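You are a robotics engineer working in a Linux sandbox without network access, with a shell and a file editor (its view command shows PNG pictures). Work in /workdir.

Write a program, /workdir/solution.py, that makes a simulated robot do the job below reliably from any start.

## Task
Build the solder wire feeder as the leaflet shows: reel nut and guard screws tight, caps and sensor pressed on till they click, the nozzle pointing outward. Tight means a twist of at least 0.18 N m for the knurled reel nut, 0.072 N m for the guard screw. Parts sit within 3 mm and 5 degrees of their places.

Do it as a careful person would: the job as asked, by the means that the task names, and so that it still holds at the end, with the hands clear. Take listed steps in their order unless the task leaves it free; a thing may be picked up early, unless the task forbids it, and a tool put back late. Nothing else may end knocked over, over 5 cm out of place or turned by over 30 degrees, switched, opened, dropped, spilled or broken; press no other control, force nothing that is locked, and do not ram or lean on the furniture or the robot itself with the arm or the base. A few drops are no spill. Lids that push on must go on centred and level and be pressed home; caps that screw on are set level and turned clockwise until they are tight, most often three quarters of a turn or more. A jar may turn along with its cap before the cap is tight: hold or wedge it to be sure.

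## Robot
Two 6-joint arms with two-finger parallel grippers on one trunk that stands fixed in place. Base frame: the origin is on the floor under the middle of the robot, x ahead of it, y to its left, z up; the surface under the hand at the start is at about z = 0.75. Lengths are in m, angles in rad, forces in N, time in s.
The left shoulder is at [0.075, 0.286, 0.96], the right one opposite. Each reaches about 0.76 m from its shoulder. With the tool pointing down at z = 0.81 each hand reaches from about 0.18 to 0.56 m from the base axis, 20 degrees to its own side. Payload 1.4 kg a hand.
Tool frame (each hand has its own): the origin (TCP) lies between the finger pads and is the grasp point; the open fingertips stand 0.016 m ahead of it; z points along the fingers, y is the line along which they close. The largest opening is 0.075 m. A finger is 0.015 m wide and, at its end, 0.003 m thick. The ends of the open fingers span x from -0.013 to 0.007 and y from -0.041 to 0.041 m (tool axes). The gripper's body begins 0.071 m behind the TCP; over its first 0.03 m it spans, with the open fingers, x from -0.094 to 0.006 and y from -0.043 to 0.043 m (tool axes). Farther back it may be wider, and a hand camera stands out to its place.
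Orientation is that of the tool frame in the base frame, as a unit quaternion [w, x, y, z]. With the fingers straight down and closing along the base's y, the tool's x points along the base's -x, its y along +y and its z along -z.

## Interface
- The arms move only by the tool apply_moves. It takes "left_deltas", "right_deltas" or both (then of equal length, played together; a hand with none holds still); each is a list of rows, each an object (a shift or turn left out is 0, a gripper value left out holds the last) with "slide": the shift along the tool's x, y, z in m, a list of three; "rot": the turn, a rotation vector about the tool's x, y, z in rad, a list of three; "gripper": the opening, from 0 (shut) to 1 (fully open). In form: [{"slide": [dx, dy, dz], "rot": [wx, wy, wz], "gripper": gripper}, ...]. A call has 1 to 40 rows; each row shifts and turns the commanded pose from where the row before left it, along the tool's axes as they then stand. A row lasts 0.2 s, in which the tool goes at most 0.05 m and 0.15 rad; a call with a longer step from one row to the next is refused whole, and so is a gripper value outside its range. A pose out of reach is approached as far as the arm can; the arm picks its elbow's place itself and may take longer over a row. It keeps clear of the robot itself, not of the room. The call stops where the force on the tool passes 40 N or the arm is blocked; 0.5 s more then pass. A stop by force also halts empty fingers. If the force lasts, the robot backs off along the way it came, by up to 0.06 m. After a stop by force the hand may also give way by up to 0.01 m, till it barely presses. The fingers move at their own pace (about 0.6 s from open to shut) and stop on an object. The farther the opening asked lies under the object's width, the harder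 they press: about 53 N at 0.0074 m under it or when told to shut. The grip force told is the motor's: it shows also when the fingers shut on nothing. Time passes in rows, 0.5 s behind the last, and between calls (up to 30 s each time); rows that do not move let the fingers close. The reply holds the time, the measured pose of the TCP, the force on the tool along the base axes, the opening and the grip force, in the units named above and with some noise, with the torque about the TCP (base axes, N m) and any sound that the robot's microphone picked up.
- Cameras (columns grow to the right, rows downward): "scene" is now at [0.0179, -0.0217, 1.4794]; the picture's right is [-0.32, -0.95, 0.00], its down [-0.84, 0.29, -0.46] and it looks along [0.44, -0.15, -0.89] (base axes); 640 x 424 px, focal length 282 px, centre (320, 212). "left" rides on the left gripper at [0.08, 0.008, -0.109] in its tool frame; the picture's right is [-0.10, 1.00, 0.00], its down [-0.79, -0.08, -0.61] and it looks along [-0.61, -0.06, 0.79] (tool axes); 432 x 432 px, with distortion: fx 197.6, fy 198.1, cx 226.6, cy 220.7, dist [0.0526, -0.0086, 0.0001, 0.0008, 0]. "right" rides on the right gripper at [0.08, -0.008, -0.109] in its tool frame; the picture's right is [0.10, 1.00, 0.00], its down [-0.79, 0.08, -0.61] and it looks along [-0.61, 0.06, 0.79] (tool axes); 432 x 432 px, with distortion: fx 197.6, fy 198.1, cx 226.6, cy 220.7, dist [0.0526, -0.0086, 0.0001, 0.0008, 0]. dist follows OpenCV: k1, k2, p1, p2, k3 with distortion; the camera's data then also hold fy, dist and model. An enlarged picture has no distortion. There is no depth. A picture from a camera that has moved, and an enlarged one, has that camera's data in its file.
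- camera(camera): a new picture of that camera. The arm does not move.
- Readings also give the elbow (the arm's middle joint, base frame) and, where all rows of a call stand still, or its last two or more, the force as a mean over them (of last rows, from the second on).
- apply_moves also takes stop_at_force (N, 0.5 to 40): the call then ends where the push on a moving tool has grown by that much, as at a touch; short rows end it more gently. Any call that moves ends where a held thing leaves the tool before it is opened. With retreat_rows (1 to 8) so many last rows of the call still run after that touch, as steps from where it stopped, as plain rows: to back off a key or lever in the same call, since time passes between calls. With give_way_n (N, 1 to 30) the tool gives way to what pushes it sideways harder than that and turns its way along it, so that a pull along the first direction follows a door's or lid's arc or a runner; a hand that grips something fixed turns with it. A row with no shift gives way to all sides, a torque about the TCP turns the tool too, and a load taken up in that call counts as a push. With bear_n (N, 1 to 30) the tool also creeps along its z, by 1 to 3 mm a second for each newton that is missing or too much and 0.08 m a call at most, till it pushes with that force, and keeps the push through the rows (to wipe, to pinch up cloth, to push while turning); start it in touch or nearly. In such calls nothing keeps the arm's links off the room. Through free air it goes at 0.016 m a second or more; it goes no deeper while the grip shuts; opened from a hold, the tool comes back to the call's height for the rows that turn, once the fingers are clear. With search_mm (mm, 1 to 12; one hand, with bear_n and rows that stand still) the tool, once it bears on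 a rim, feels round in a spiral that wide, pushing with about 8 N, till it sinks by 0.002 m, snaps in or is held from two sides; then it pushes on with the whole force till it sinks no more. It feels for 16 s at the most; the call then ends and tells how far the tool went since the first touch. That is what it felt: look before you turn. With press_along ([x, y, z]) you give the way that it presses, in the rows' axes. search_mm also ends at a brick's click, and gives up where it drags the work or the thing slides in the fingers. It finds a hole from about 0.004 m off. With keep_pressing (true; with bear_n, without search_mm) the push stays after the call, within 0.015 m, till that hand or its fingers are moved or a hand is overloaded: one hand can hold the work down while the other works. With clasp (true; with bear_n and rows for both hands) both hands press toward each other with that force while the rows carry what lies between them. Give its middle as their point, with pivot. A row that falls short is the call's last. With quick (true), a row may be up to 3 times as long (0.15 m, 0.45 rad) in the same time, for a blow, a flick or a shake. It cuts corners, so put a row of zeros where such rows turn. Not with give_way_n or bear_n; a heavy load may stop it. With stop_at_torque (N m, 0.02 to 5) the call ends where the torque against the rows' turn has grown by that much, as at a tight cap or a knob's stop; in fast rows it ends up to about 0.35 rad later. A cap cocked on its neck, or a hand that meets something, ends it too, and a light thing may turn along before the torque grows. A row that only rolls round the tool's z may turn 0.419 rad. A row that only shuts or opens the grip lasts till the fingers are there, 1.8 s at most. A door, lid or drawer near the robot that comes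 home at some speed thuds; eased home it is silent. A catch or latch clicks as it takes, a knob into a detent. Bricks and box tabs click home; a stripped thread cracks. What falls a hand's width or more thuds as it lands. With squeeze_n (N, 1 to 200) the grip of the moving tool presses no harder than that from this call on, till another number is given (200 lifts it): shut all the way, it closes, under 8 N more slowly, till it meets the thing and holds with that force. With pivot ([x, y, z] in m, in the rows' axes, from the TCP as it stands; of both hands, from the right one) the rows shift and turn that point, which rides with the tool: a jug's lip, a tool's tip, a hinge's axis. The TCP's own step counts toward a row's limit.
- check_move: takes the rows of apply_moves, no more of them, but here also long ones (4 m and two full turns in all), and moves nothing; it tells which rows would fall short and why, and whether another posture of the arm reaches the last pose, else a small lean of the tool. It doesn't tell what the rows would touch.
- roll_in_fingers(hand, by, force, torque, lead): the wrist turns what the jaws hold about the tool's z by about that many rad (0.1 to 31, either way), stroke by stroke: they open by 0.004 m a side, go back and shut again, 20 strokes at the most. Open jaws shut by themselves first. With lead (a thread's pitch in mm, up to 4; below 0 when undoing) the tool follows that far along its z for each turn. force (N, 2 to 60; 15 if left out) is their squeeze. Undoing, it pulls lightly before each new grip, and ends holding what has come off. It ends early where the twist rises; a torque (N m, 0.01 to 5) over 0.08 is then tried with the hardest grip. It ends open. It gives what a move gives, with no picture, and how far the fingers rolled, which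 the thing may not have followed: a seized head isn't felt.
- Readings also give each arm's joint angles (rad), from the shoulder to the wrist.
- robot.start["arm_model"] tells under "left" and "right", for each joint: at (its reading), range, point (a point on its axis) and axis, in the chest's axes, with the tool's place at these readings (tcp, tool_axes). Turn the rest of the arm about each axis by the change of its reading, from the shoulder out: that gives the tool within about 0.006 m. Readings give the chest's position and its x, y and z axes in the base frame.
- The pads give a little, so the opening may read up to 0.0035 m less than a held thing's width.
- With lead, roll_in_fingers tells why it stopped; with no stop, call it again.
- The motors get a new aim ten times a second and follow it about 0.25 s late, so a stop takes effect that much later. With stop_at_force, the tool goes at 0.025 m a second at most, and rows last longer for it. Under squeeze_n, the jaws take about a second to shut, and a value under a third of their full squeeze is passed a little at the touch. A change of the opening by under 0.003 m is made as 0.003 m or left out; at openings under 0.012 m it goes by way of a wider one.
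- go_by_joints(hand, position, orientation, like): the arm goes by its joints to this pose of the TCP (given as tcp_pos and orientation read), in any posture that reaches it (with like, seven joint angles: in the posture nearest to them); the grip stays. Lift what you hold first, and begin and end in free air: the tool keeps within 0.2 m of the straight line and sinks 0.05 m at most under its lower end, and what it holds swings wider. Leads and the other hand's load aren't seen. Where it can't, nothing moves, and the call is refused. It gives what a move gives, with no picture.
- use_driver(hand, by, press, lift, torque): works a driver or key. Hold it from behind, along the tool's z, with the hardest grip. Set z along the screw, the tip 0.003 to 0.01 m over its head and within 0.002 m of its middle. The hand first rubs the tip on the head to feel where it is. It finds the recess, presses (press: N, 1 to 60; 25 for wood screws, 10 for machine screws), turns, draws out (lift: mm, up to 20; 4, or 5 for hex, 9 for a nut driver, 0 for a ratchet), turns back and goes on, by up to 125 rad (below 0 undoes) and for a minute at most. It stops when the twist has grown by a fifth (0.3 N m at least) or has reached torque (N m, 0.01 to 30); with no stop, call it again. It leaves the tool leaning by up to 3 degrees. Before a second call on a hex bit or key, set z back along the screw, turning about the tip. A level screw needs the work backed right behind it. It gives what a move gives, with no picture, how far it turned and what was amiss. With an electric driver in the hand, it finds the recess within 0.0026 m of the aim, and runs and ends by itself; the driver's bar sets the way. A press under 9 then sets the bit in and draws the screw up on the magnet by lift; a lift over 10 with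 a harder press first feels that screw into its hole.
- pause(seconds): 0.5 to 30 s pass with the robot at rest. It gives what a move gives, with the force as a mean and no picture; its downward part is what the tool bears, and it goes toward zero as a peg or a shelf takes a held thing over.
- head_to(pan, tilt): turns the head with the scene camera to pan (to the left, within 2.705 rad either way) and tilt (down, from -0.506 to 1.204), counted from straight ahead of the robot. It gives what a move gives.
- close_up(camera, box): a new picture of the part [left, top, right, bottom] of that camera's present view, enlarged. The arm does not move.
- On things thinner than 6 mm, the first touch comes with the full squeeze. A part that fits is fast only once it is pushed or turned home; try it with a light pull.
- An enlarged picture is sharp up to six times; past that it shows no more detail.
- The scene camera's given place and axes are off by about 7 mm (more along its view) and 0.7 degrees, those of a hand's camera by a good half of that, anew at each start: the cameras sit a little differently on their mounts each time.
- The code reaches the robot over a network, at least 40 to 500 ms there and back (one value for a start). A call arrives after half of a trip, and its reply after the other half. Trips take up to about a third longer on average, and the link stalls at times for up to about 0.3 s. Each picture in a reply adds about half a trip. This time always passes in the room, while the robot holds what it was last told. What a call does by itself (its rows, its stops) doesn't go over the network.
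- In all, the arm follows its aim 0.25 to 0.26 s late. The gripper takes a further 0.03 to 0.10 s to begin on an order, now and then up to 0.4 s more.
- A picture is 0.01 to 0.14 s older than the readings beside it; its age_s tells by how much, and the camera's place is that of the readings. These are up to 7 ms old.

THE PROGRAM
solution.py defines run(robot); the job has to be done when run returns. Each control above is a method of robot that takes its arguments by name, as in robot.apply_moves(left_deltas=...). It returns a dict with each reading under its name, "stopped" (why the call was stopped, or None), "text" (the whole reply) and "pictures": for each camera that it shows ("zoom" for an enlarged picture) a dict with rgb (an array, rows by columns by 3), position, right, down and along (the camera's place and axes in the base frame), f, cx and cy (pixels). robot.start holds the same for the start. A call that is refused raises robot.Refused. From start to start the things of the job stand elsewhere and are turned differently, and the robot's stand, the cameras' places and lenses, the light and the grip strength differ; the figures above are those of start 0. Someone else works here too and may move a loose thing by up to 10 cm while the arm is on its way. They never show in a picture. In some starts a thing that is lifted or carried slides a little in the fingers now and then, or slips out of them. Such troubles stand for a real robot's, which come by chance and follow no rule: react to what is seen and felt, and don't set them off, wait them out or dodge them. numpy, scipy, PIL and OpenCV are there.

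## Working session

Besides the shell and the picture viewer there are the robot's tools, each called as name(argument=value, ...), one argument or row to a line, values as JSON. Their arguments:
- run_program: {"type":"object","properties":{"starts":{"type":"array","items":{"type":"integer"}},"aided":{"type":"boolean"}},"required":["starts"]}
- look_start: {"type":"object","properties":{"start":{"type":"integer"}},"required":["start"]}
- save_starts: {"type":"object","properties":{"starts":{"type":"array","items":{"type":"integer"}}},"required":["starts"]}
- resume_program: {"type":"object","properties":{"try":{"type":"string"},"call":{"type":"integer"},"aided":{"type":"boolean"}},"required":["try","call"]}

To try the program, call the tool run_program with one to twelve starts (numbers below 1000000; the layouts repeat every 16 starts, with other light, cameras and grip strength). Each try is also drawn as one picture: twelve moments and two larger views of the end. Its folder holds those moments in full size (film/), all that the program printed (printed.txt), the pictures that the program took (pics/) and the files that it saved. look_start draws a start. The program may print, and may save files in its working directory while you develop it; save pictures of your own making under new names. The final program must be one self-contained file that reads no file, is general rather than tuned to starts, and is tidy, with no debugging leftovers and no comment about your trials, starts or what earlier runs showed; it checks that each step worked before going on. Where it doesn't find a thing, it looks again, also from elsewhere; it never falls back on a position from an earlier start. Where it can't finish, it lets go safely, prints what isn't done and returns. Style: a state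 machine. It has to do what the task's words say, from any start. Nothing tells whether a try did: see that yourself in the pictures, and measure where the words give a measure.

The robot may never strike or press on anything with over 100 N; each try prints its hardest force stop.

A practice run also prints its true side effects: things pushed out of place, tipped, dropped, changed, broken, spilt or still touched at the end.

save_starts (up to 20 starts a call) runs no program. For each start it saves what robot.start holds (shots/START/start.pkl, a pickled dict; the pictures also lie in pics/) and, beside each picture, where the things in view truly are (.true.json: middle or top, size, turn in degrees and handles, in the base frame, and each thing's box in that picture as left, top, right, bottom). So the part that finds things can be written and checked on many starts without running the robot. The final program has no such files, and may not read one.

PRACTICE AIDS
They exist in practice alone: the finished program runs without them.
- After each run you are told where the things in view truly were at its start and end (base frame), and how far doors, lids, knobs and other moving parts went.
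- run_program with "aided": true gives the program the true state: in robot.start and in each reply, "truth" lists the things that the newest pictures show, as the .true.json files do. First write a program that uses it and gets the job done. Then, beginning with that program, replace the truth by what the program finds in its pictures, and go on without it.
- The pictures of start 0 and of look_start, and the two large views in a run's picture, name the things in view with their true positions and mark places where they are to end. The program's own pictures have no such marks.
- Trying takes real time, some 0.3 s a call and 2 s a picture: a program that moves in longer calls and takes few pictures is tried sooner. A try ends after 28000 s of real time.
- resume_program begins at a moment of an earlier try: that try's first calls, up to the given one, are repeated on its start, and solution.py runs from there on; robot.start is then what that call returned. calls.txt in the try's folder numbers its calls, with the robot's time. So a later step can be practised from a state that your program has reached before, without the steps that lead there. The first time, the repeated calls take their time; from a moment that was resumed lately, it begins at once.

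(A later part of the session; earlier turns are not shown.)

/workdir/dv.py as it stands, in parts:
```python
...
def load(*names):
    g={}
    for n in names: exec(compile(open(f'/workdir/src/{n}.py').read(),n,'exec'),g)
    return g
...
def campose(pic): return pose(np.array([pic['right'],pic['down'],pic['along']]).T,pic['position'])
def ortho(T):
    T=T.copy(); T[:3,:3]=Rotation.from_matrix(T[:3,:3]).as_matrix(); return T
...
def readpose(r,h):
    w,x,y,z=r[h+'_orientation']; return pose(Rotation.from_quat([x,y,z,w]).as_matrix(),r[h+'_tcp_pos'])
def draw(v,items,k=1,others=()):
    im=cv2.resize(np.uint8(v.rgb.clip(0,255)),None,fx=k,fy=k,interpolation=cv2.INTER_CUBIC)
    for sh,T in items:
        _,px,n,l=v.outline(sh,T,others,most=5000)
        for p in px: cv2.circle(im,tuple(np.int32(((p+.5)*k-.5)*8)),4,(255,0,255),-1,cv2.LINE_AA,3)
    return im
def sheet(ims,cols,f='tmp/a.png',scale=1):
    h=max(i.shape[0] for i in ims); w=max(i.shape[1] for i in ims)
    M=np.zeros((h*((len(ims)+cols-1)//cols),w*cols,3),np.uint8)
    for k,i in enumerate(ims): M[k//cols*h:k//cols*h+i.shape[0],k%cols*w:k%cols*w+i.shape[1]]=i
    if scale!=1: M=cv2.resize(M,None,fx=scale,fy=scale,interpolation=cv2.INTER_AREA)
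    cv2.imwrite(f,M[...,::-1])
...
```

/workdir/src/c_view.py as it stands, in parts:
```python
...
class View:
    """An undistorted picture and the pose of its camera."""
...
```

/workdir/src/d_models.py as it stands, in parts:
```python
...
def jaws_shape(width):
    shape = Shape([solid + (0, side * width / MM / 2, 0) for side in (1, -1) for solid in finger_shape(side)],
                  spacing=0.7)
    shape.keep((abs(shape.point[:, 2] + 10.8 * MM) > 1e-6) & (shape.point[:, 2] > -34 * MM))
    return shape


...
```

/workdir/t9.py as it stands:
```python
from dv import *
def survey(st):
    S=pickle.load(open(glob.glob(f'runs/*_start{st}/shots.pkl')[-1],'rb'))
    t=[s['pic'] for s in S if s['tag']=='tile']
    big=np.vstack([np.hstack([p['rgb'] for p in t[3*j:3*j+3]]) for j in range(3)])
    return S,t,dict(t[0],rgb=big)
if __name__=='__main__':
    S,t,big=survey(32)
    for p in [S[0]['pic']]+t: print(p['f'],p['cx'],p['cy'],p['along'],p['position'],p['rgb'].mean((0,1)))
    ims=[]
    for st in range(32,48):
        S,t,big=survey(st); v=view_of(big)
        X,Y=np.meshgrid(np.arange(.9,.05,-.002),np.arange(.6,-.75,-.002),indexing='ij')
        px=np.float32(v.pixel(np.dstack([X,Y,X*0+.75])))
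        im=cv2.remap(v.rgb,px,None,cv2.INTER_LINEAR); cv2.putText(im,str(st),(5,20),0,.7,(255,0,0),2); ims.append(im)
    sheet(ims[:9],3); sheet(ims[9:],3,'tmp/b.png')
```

View /workdir/start0/pics/000_scene.png

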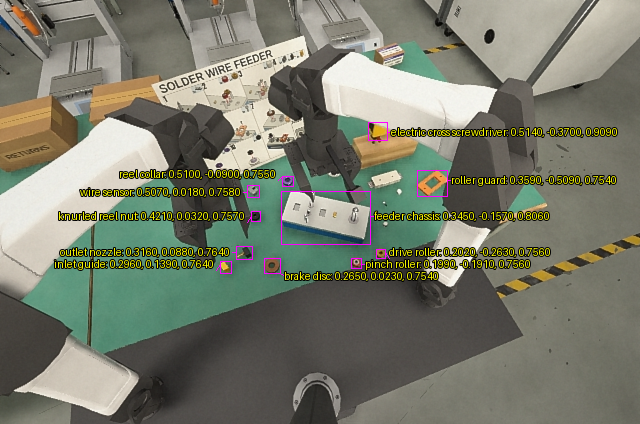

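```bash
cd /workdir && export OMP_NUM_THREADS=1 OPENBLAS_NUM_THREADS=1 && python t9.py >/dev/null; cat truth.py; cat t7.py; ls runs; ls runs/011_start40; cat shots/0/*/*.true.json 2>/dev/null | head -c 3000; ls shots/0 shots/0/pics
```

```text
import json,glob,re,os,pickle
NAMES={'brake disc':'brake disc','solder wire reel':'reel','reel collar':'collar','drive roller':'drive roller','pinch roller':'pinch roller','inlet guide':'inlet guide','outlet nozzle':'nozzle','roller guard':'guard','knurled reel nut':'reel nut','roller cap':'roller cap','wire sensor':'sensor','guard screw':'guard screw','feeder chassis':'chassis','electric cross screwdriver':'driver'}
def truth(k):
    out=[]
    for f in glob.glob(f'/workdir/shots/{k%16}/pics/*.true.json'):
        for t in json.load(open(f))['things']:
            if t['name'] in NAMES and not any(o[0]==NAMES[t['name']] and abs(o[1][0]-t['centre'][0])+abs(o[1][1]-t['centre'][1])<.005 for o in out): out.append((NAMES[t['name']],t['centre'],t['yaw']))
    return out
if __name__=='__main__':
    for k in range(16):
        t=truth(k); print(k,len(t),[ (o[1][:2]) for o in t if o[0]=='guard screw'],len([o for o in t if o[0]=='roller cap']))
from dv import *
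import time
CH=chassis_shape(); C=shift(.454,-.034,.75)@rz(-pi/2)
out={}
ims=[]
for st in (15,31):
    S=pickle.load(open(f'runs/009_start{st}/shots.pkl','rb'))
    for h in('right','left'):
        z=[s for s in S if s['tag']=='finger' and 'dist' not in s['pic'] and s['cam']==h]
        vs=[View(s['pic'],inv(readpose(s['r'],h))@ortho(campose(s['pic']))) for s in z[:2]]
        J=jaws_shape(z[0]['r'][h+'_gripper_width'])
        Ts=[slide_match(v,J,np.eye(4),(),.008)[0] for v in vs]
        F=Fit(vs,J,blend(*Ts,.5),(.004,)*3+(.006,)*3,expected=np.eye(4),reach=14)
        F=Fit(vs,J,F.pose,(.004,)*3+(.006,)*3,expected=np.eye(4),reach=5)
        print(st,h,F.quality,F.pose[:3,3]*1000,degrees(rotvec(F.pose)),np.sqrt(np.diag(F.doubt))*1000)
        mount=inv(F.pose)
        L=[]
        for s in S:
            if s['tag']=='chassis' and s['cam']==h:
                R=readpose(s['r'],h); v=View(s['pic'],R@mount@inv(R)@ortho(campose(s['pic'])))
                oth=[(jaws_shape(0.),R,.002)]
                t=time.time()
                T,sc=slide_match(v,CH,C,oth,.025)
                G=Fit([v],CH,T,(.015,)*3+(.06,)*3,oth,reach=14)
                G=Fit([v],CH,G.pose,(.015,)*3+(.06,)*3,oth,reach=5,expected=T)
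                true=C@inv(G.pose)@R
                q=np.delete(s['r'][h+'_joint angles'],2)
                print('  q%.2f'%G.quality,(true[:3,3]-R[:3,3])*1000,degrees(rotvec(true@inv(R))),q,np.sqrt(np.diag(G.doubt))*1000,'%.2f'%(time.time()-t))
                L.append(dict(q=q,R=R,true=true,G=G.pose,doubt=G.doubt,quality=G.quality,cam=v.camera,r=s['r']))
                if len(L)<4: ims.append(draw(v,[(CH,G.pose)],others=oth))
        out[st,h]=L
pickle.dump(out,open('tmp/arm.pkl','wb'))
sheet(ims,4)
002_start1
003_start1
004_start1
005_start1
006_start6
006_start8
007_start13
008_start13
009_start15
009_start31
010_start32
010_start33
010_start34
010_start35
010_start36
010_start37
010_start38
010_start39
011_start40
011_start41
011_start42
011_start43
011_start44
011_start45
011_start46
011_start47
calls.txt
film
film.png
pics
printed.txt
shots.pkl
solution.py
{"time_s": 0.0, "things": [{"name": "feeder chassis", "centre": [0.345, -0.157, 0.806], "size": [0.23, 0.096, 0.112], "yaw": 57.0, "tilt": 0, "foot_top_z": [0.75, 0.862], "box": [1, 132, 172, 239]}, {"name": "brake disc", "centre": [0.265, 0.023, 0.754], "size": [0.04, 0.04, 0.008], "yaw": 34.0, "tilt": 0, "foot_top_z": [0.75, 0.758], "box": [182, 127, 207, 153]}, {"name": "solder wire reel", "centre": [0.506, -0.242, 0.768], "size": [0.056, 0.056, 0.036], "yaw": 106.0, "tilt": 0, "foot_top_z": [0.75, 0.786], "box": [76, 242, 112, 271]}, {"name": "reel collar", "centre": [0.51, -0.09, 0.755], "size": [0.032, 0.032, 0.01], "yaw": -80.0, "tilt": 0, "foot_top_z": [0.75, 0.76]}, {"name": "drive roller", "centre": [0.202, -0.263, 0.756], "size": [0.024, 0.024, 0.012], "yaw": 149.0, "tilt": 0, "foot_top_z": [0.75, 0.762], "box": [-2, 95, 6, 112]}, {"name": "pinch roller", "centre": [0.199, -0.191, 0.756], "size": [0.024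, 0.024, 0.012], "yaw": 81.0, "tilt": 0, "foot_top_z": [0.75, 0.762], "box": [28, 88, 54, 109]}, {"name": "inlet guide", "centre": [0.296, 0.139, 0.764], "size": [0.014, 0.022, 0.028], "yaw": -72.0, "tilt": 0, "foot_top_z": [0.75, 0.778], "box": [257, 148, 270, 168]}, {"name": "outlet nozzle", "centre": [0.316, 0.088, 0.764], "size": [0.037, 0.022, 0.028], "yaw": 99.0, "tilt": 0, "foot_top_z": [0.75, 0.778], "box": [223, 163, 244, 182]}, {"name": "roller guard", "centre": [0.359, -0.509, 0.754], "size": [0.046, 0.092, 0.008], "yaw": -161.0, "tilt": 0, "foot_top_z": [0.75, 0.758]}, {"name": "knurled reel nut", "centre": [0.421, 0.032, 0.757], "size": [0.028, 0.028, 0.015], "yaw": 78.0, "tilt": 0, "foot_top_z": [0.75, 0.765], "box": [202, 212, 215, 225]}, {"name": "roller cap", "centre": [0.277, -0.313, 0.755], "size": [0.013, 0.013, 0.01], "yaw": 87.0, "tilt": 0, "foot_top_z": [0.75, 0.76], "box": [-1, 151, 5, 160]}, {"name": "roller cap", "centre": [0.362, -0.398, 0.755], "size": [0.013, 0.013, 0.01], "yaw": 100.0, "tilt": 0, "foot_top_z": [0.75, 0.76]}, {"name": "wire sensor", "centre": [0.507, 0.018, 0.758], "size": [0.016, 0.028, 0.022], "yaw": 120.0, "tilt": 90, "foot_top_z": [0.75, 0.766], "box": [200, 241, 214, 257]}, {"name": "guard screw", "centre": [0.338, -0.341, 0.753], "size": [0.009, 0.009, 0.016], "yaw": 145.0, "tilt": 78, "foot_top_z": [0.746, 0.761], "box": [2, 185, 8, 193]}, {"name": "electric cross screwdriver", "centre": [0.514, -0.37, 0.909], "size": [0.042, 0.042, 0.134], "yaw": -90.0, "tilt": 0, "foot_top_z": [0.842, 0.976]}, {"name": "way bar (green end pushed in: it drives in; red: o", "centre": [0.509, -0.37, 0.858], "moves": "slides", "axis": [-1.0, 0.0, -0.01], "now": 0.005, "shut_open": [-0.005, 0.005]}]}{"time_s": 0.0, "things": [{"name": "feeder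 chassis", "centre": [0.345, -0.157, 0.806], "size": [0.23, 0.096, 0.112], "yaw": 57.0, "tilt": 0, "foot_top_z": [0.75, 0.862], "box": [135, 69, 291, 218]}, {"name": "brake disc", "centre": [0.265, 0.023, 0.754], "size": [0.04, 0.04, 0.008], "yaw": 34.0, "tilt": 0, "fshots/0:
pics
start.pkl

shots/0/pics:
000_left.json
000_left.png
000_left.true.json
000_right.json
000_right.png
000_right.true.json
000_scene.json
000_scene.png
000_scene.true.json
```

View /workdir/tmp/a.png

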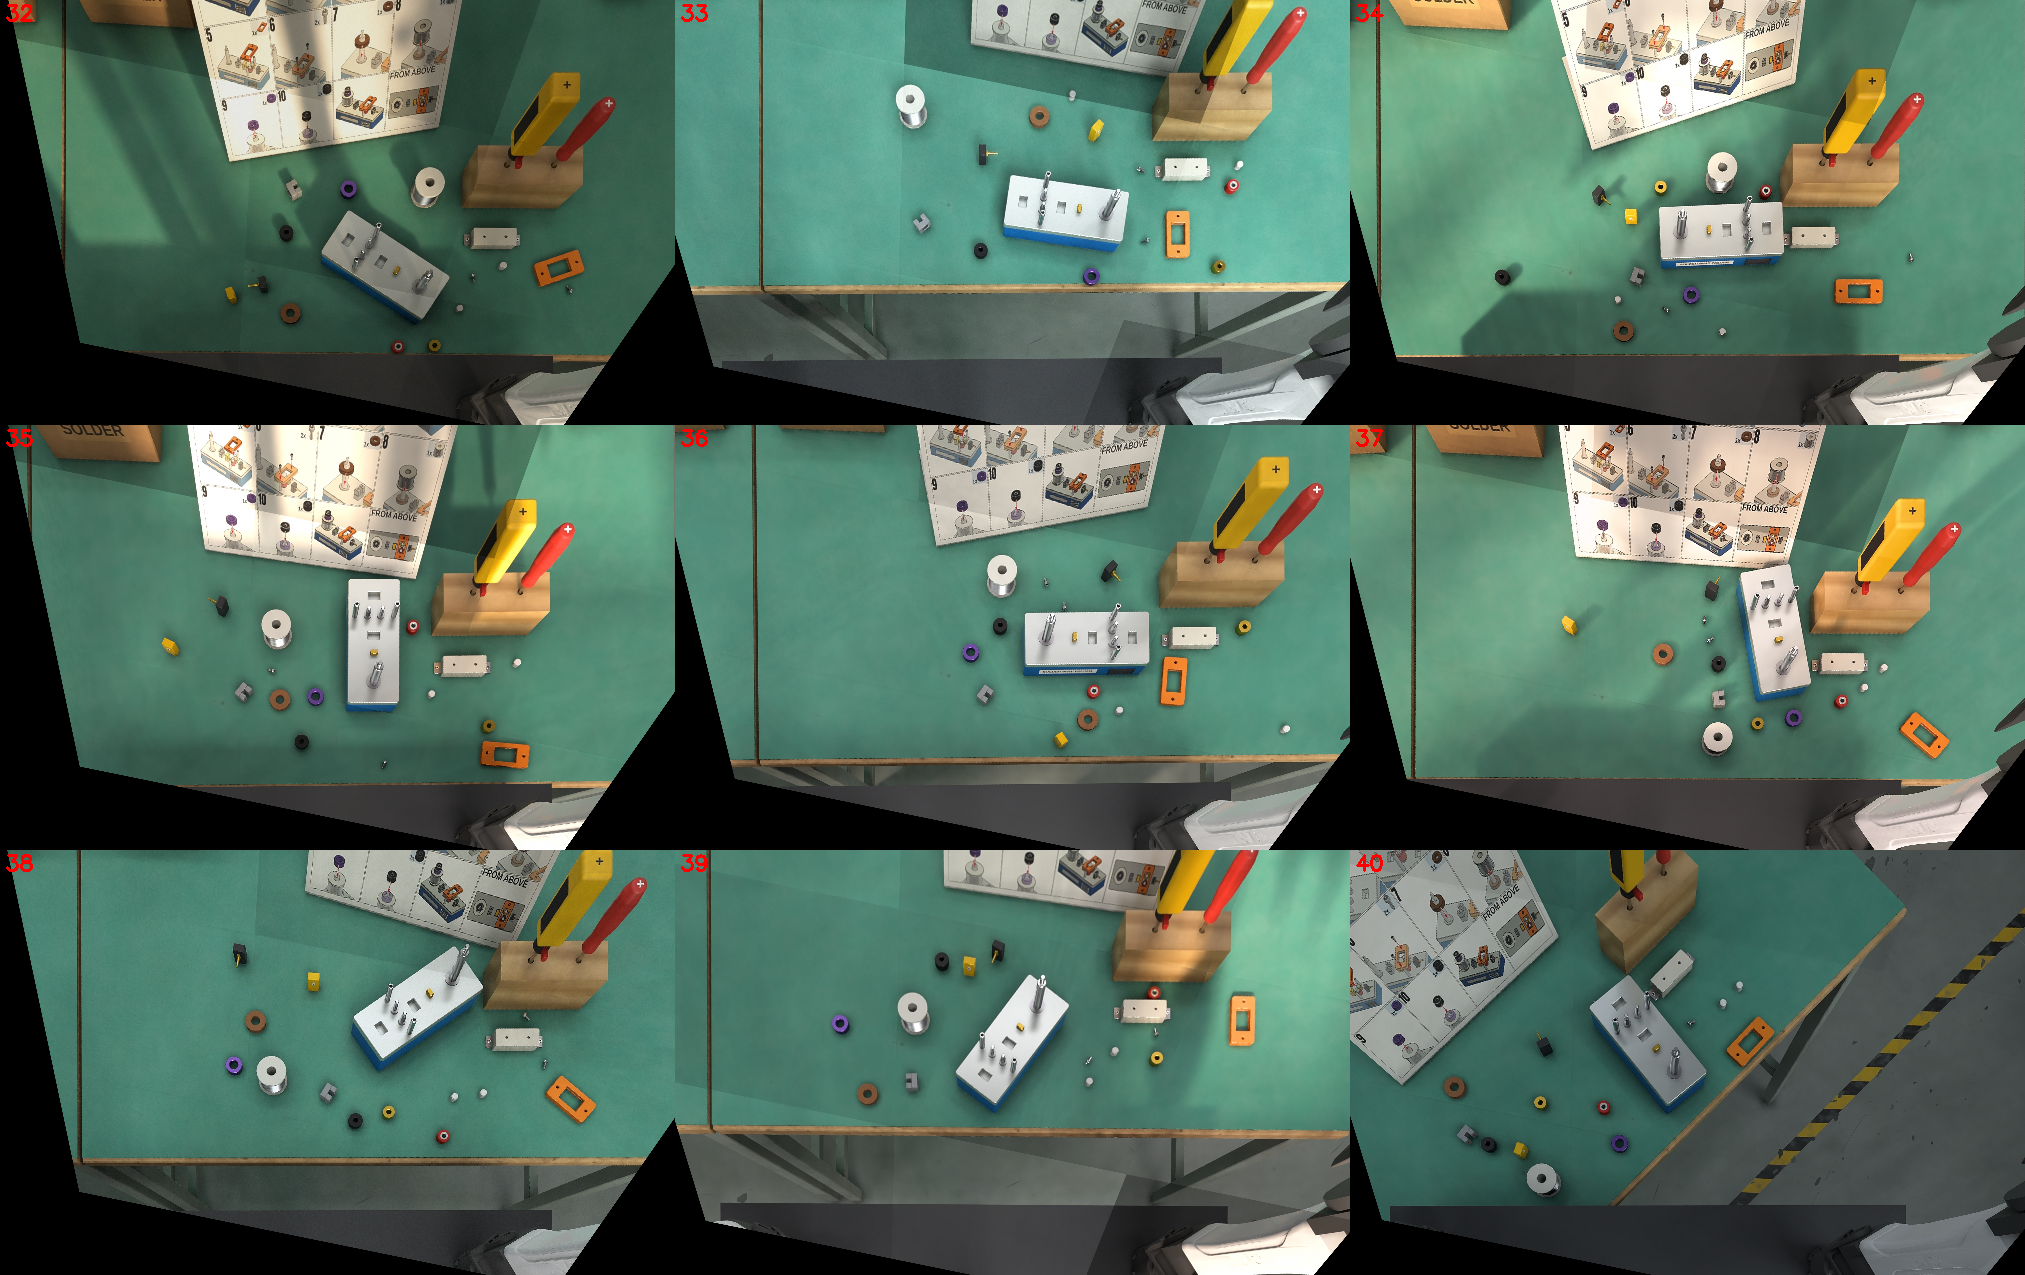

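View /workdir/tmp/b.png

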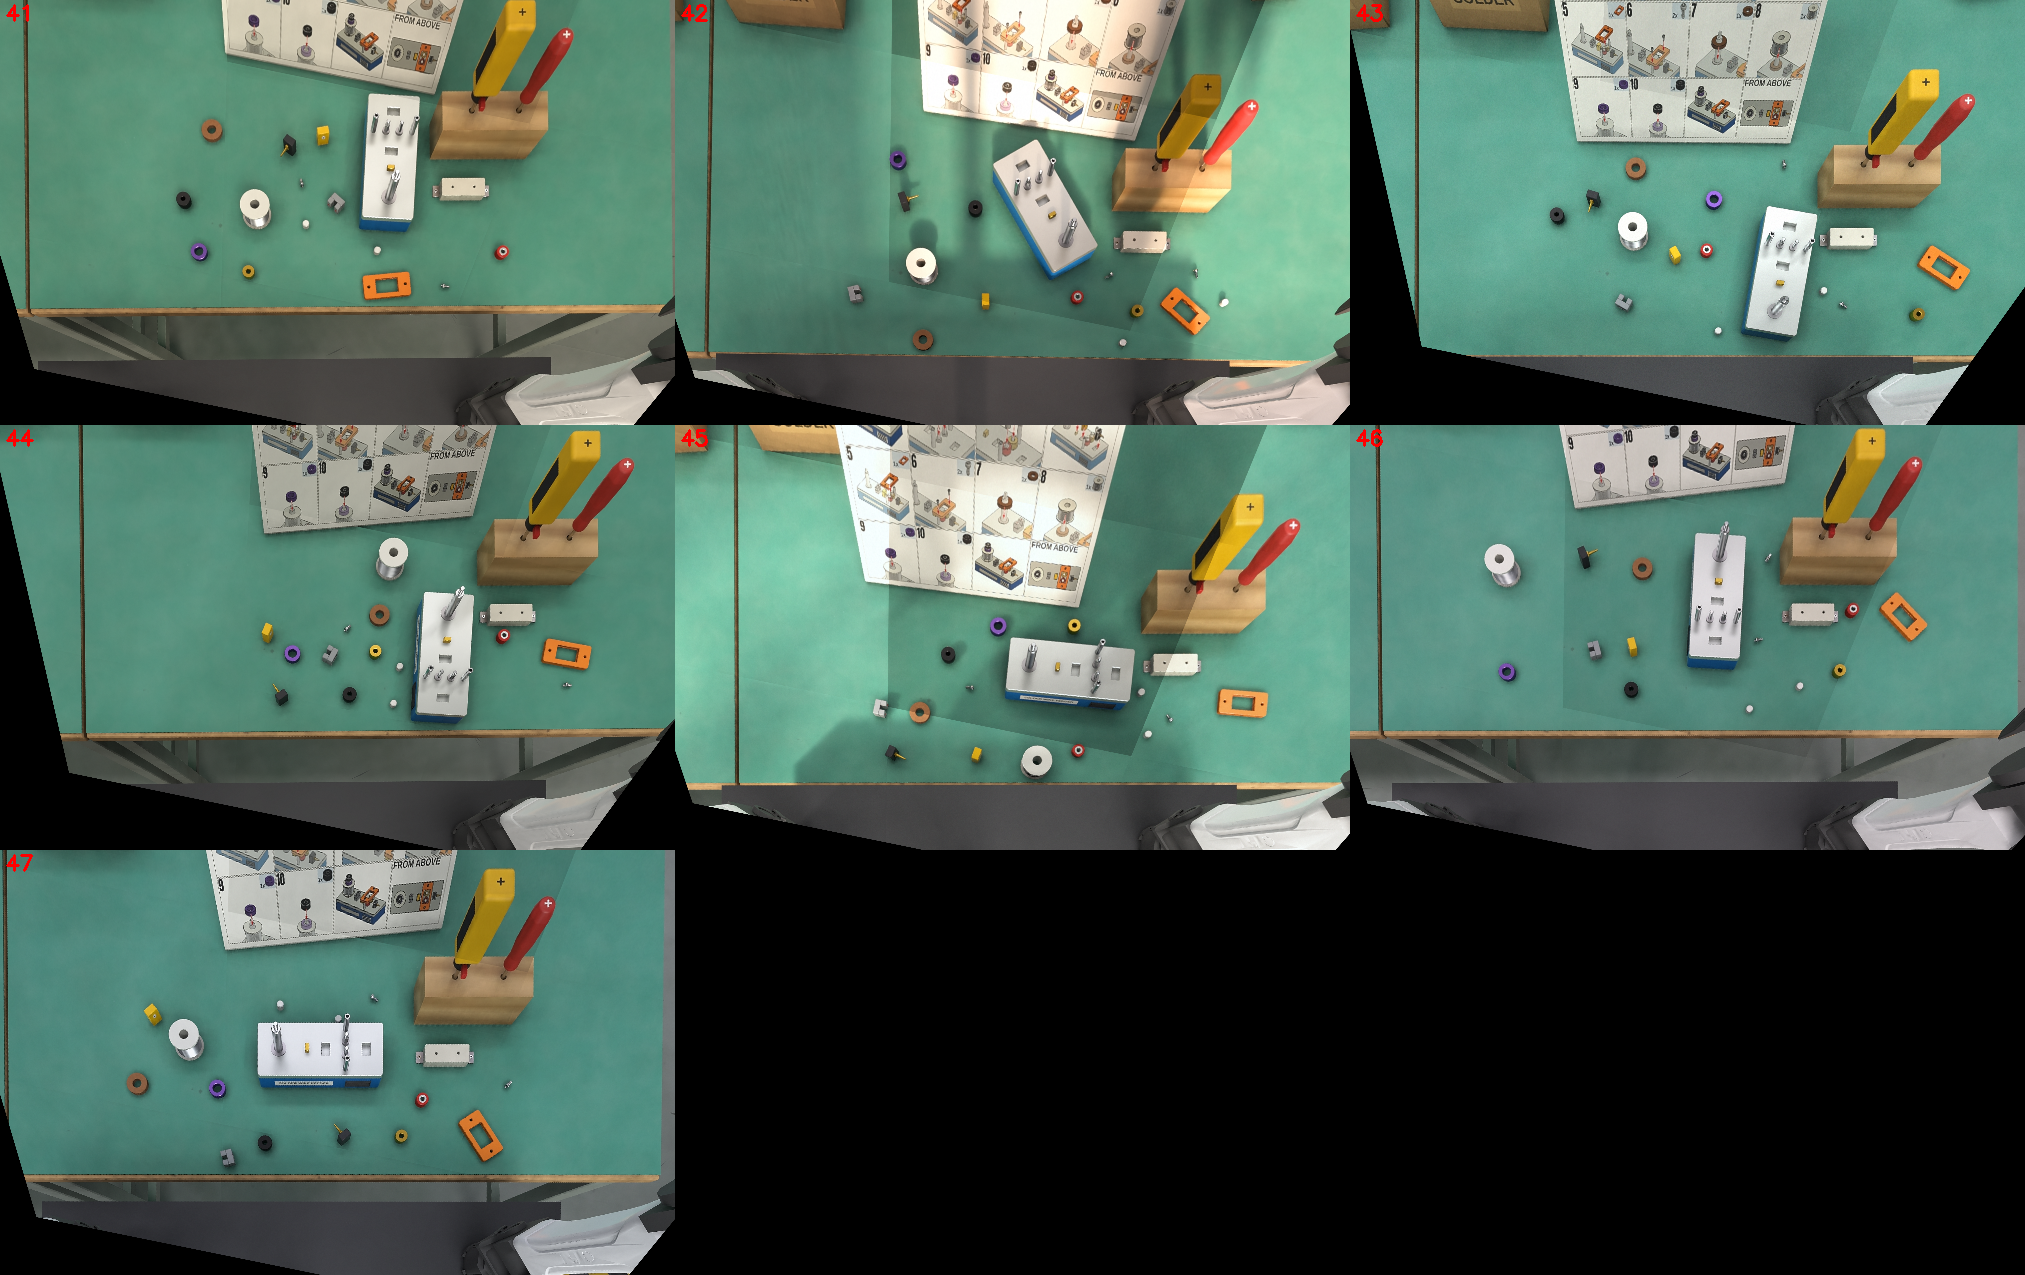

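```bash
cd /workdir && export OMP_NUM_THREADS=1 OPENBLAS_NUM_THREADS=1 && cat > /tmp/q.py <<'E'
import pickle,json,glob,numpy as np
for k in range(0,16,3):
    s=pickle.load(open(f'shots/{k}/start.pkl','rb'))
    print(k,s['chest position'],s['chest axes'],s['right_tcp_pos'],s['left_tcp_pos'])
p=s['pictures']['right']; print({k:v for k,v in p.items() if k!='rgb'}); print(s.keys())
names={}
for f in glob.glob('shots/*/pics/*.true.json'):
    for t in json.load(open(f))['things']: names.setdefault(t['name'],t)
for n,t in names.items(): print({k:v for k,v in t.items() if k!='box'})
E
python /tmp/q.py; cat runs/006_start6/calls.txt | cut -c1-200 | head -30; cat runs/011_start40/printed.txt | head; grep -h -i -E "sound|heard|click" -r runs/*/printed.txt | head
```

```text
0 [-0.0, 0.0, 0.9602] [[1.0, -0.0004, 0.0], [0.0004, 1.0, 0.0], [0.0, 0.0, 1.0]] [0.3006, -0.1458, 0.986] [0.2648, 0.0685, 0.9862]
3 [0.0, -0.0001, 0.9599] [[1.0, -0.0004, 0.0], [0.0004, 1.0, 0.0], [0.0, 0.0, 1.0]] [0.3064, -0.1327, 0.9864] [0.3087, 0.1274, 0.9863]
6 [0.0, -0.0002, 0.96] [[1.0, -0.0004, 0.0], [0.0004, 1.0, 0.0], [0.0, 0.0, 1.0]] [0.2769, -0.1866, 1.0324] [0.2646, 0.0719, 0.9861]
9 [-0.0001, -0.0, 0.96] [[1.0, -0.0004, 0.0], [0.0004, 1.0, 0.0], [0.0, 0.0, 1.0]] [0.3112, -0.1249, 0.9859] [0.3111, 0.1212, 0.986]
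12 [-0.0, 0.0001, 0.96] [[1.0, -0.0004, 0.0], [0.0004, 1.0, 0.0], [0.0, 0.0, 1.0]] [0.3212, -0.2292, 0.9863] [0.2726, 0.0313, 0.986]
15 [-0.0001, 0.0, 0.96] [[1.0, 0.0, 0.0], [0.0, 1.0, 0.0], [0.0, 0.0, 1.0]] [0.2946, -0.4102, 0.9836] [0.3328, 0.2124, 0.9851]
{'position': array([ 0.2159, -0.4169,  1.0926]), 'right': array([-0.0919,  0.9957, -0.0124]), 'down': array([0.7873, 0.0803, 0.6114]), 'along': array([ 0.6098,  0.0464, -0.7912]), 'f': 197.6, 'cx': 226.6, 'cy': 220.7, 'fy': 198.1, 'dist': array([ 0.0526, -0.0086,  0.0001,  0.0008,  0.    ]), 'model': 'radial', 'age_s': 0.023}
dict_keys(['stopped', 'text', 'time_s', 'left_tcp_pos', 'left_orientation', 'left_ft_force', 'left_torque', 'left_gripper_width', 'left_grip_force', 'left_joint angles', 'left_elbow', 'right_tcp_pos', 'right_orientation', 'right_ft_force', 'right_torque', 'right_gripper_width', 'right_grip_force', 'right_joint angles', 'right_elbow', 'chest position', 'chest axes', 'head pan, tilt', 'pictures', 'arm_model'])
{'name': 'feeder chassis', 'centre': [0.445, -0.145, 0.806], 'size': [0.23, 0.096, 0.112], 'yaw': -1.0, 'tilt': 0, 'foot_top_z': [0.75, 0.862]}
{'name': 'brake disc', 'centre': [0.354, 0.034, 0.754], 'size': [0.04, 0.04, 0.008], 'yaw': 12.0, 'tilt': 0, 'foot_top_z': [0.75, 0.758]}
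{'name': 'solder wire reel', 'centre': [0.484, 0.037, 0.768], 'size': [0.056, 0.056, 0.036], 'yaw': 86.0, 'tilt': 0, 'foot_top_z': [0.75, 0.786]}
{'name': 'reel collar', 'centre': [0.359, -0.037, 0.755], 'size': [0.032, 0.032, 0.01], 'yaw': -1.0, 'tilt': 0, 'foot_top_z': [0.75, 0.76]}
{'name': 'drive roller', 'centre': [0.296, -0.375, 0.756], 'size': [0.024, 0.024, 0.012], 'yaw': -90.0, 'tilt': 0, 'foot_top_z': [0.75, 0.762]}
{'name': 'pinch roller', 'centre': [0.494, -0.229, 0.756], 'size': [0.024, 0.024, 0.012], 'yaw': 65.0, 'tilt': 0, 'foot_top_z': [0.75, 0.762]}
{'name': 'inlet guide', 'centre': [0.456, 0.246, 0.764], 'size': [0.014, 0.022, 0.028], 'yaw': -26.0, 'tilt': 0, 'foot_top_z': [0.75, 0.778]}
{'name': 'outlet nozzle', 'centre': [0.539, 0.154, 0.764], 'size': [0.037, 0.022, 0.028], 'yaw': 64.0, 'tilt': 0, 'foot_top_z': [0.75, 0.778]}
{'name': 'roller guard', 'centre': [0.241, -0.409, 0.754], 'size': [0.046, 0.092, 0.008], 'yaw': -5.0, 'tilt': 0, 'foot_top_z': [0.75, 0.758]}
{'name': 'knurled reel nut', 'centre': [0.269, -0.009, 0.757], 'size': [0.028, 0.028, 0.015], 'yaw': 165.0, 'tilt': 0, 'foot_top_z': [0.75, 0.765]}
{'name': 'roller cap', 'centre': [0.362, -0.265, 0.755], 'size': [0.013, 0.013, 0.01], 'yaw': -124.0, 'tilt': 0, 'foot_top_z': [0.75, 0.76]}
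{'name': 'wire sensor', 'centre': [0.368, 0.105, 0.758], 'size': [0.016, 0.028, 0.022], 'yaw': 51.0, 'tilt': 90, 'foot_top_z': [0.75, 0.766]}
{'name': 'guard screw', 'centre': [0.224, -0.17, 0.753], 'size': [0.009, 0.009, 0.016], 'yaw': 109.0, 'tilt': 78, 'foot_top_z': [0.746, 0.761]}
{'name': 'electric cross screwdriver', 'centre': [0.514, -0.32, 0.909], 'size': [0.042, 0.042, 0.134], 'yaw': -90.0, 'tilt': 0, 'foot_top_z': [0.842, 0.976]}
{'name': 'feeder leaflet', 'centre': [0.633, 0.395, 0.883], 'size': [0.42, 0.193, 0.265], 'yaw': -47.0, 'tilt': 0, 'foot_top_z': [0.75, 1.015]}
{'name': 'way bar (green end pushed in: it drives in; red: o', 'centre': [0.509, -0.37, 0.858], 'moves': 'slides', 'axis': [-1.0, 0.0, -0.01], 'now': 0.005, 'shut_open': [-0.005, 0.005]}
{'name': 'electric cross screwdriver shaft', 'centre': [0.515, -0.37, 0.805], 'moves': 'turns', 'axis': [-0.01, 0.0, 1.0], 'pivot': [0.515, -0.37, 0.756], 'now': -0.0, 'shut_open': [0.0, 360.0]}
{'name': 'cross screwdriver', 'centre': [0.515, -0.453, 0.851], 'size': [0.032, 0.028, 0.19], 'yaw': -90.0, 'tilt': 1, 'foot_top_z': [0.756, 0.946]}
1 3.3 s apply_moves
2 4.6 s head_to
3 4.8 s camera
4 5.1 s close_up
5 5.5 s close_up
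6 5.8 s close_up
7 6.1 s close_up
8 6.5 s close_up
9 6.8 s close_up
```

```bash
cd /workdir && export OMP_NUM_THREADS=1 OPENBLAS_NUM_THREADS=1 && cat > /tmp/q.py <<'E'
import sys; sys.path.insert(0,'/workdir')
from dv import *
S=pickle.load(open('runs/009_start15/shots.pkl','rb'))
ims=[]
for s in S:
    if s['tag']=='finger' and 'dist' in s['pic'] and s['cam']=='right':
        v=View(s['pic'],inv(readpose(s['r'],'right'))@ortho(campose(s['pic'])))
        ims.append(draw(v,[(jaws_shape(s['r']['right_gripper_width']),np.eye(4))]))
print(len(ims))
ims+= [s['pic']['rgb'] for s in S if s['tag']=='chassis'][:6-len(ims)]
sheet(ims[:6],3)
E
python /tmp/q.py
```

```text
4
```

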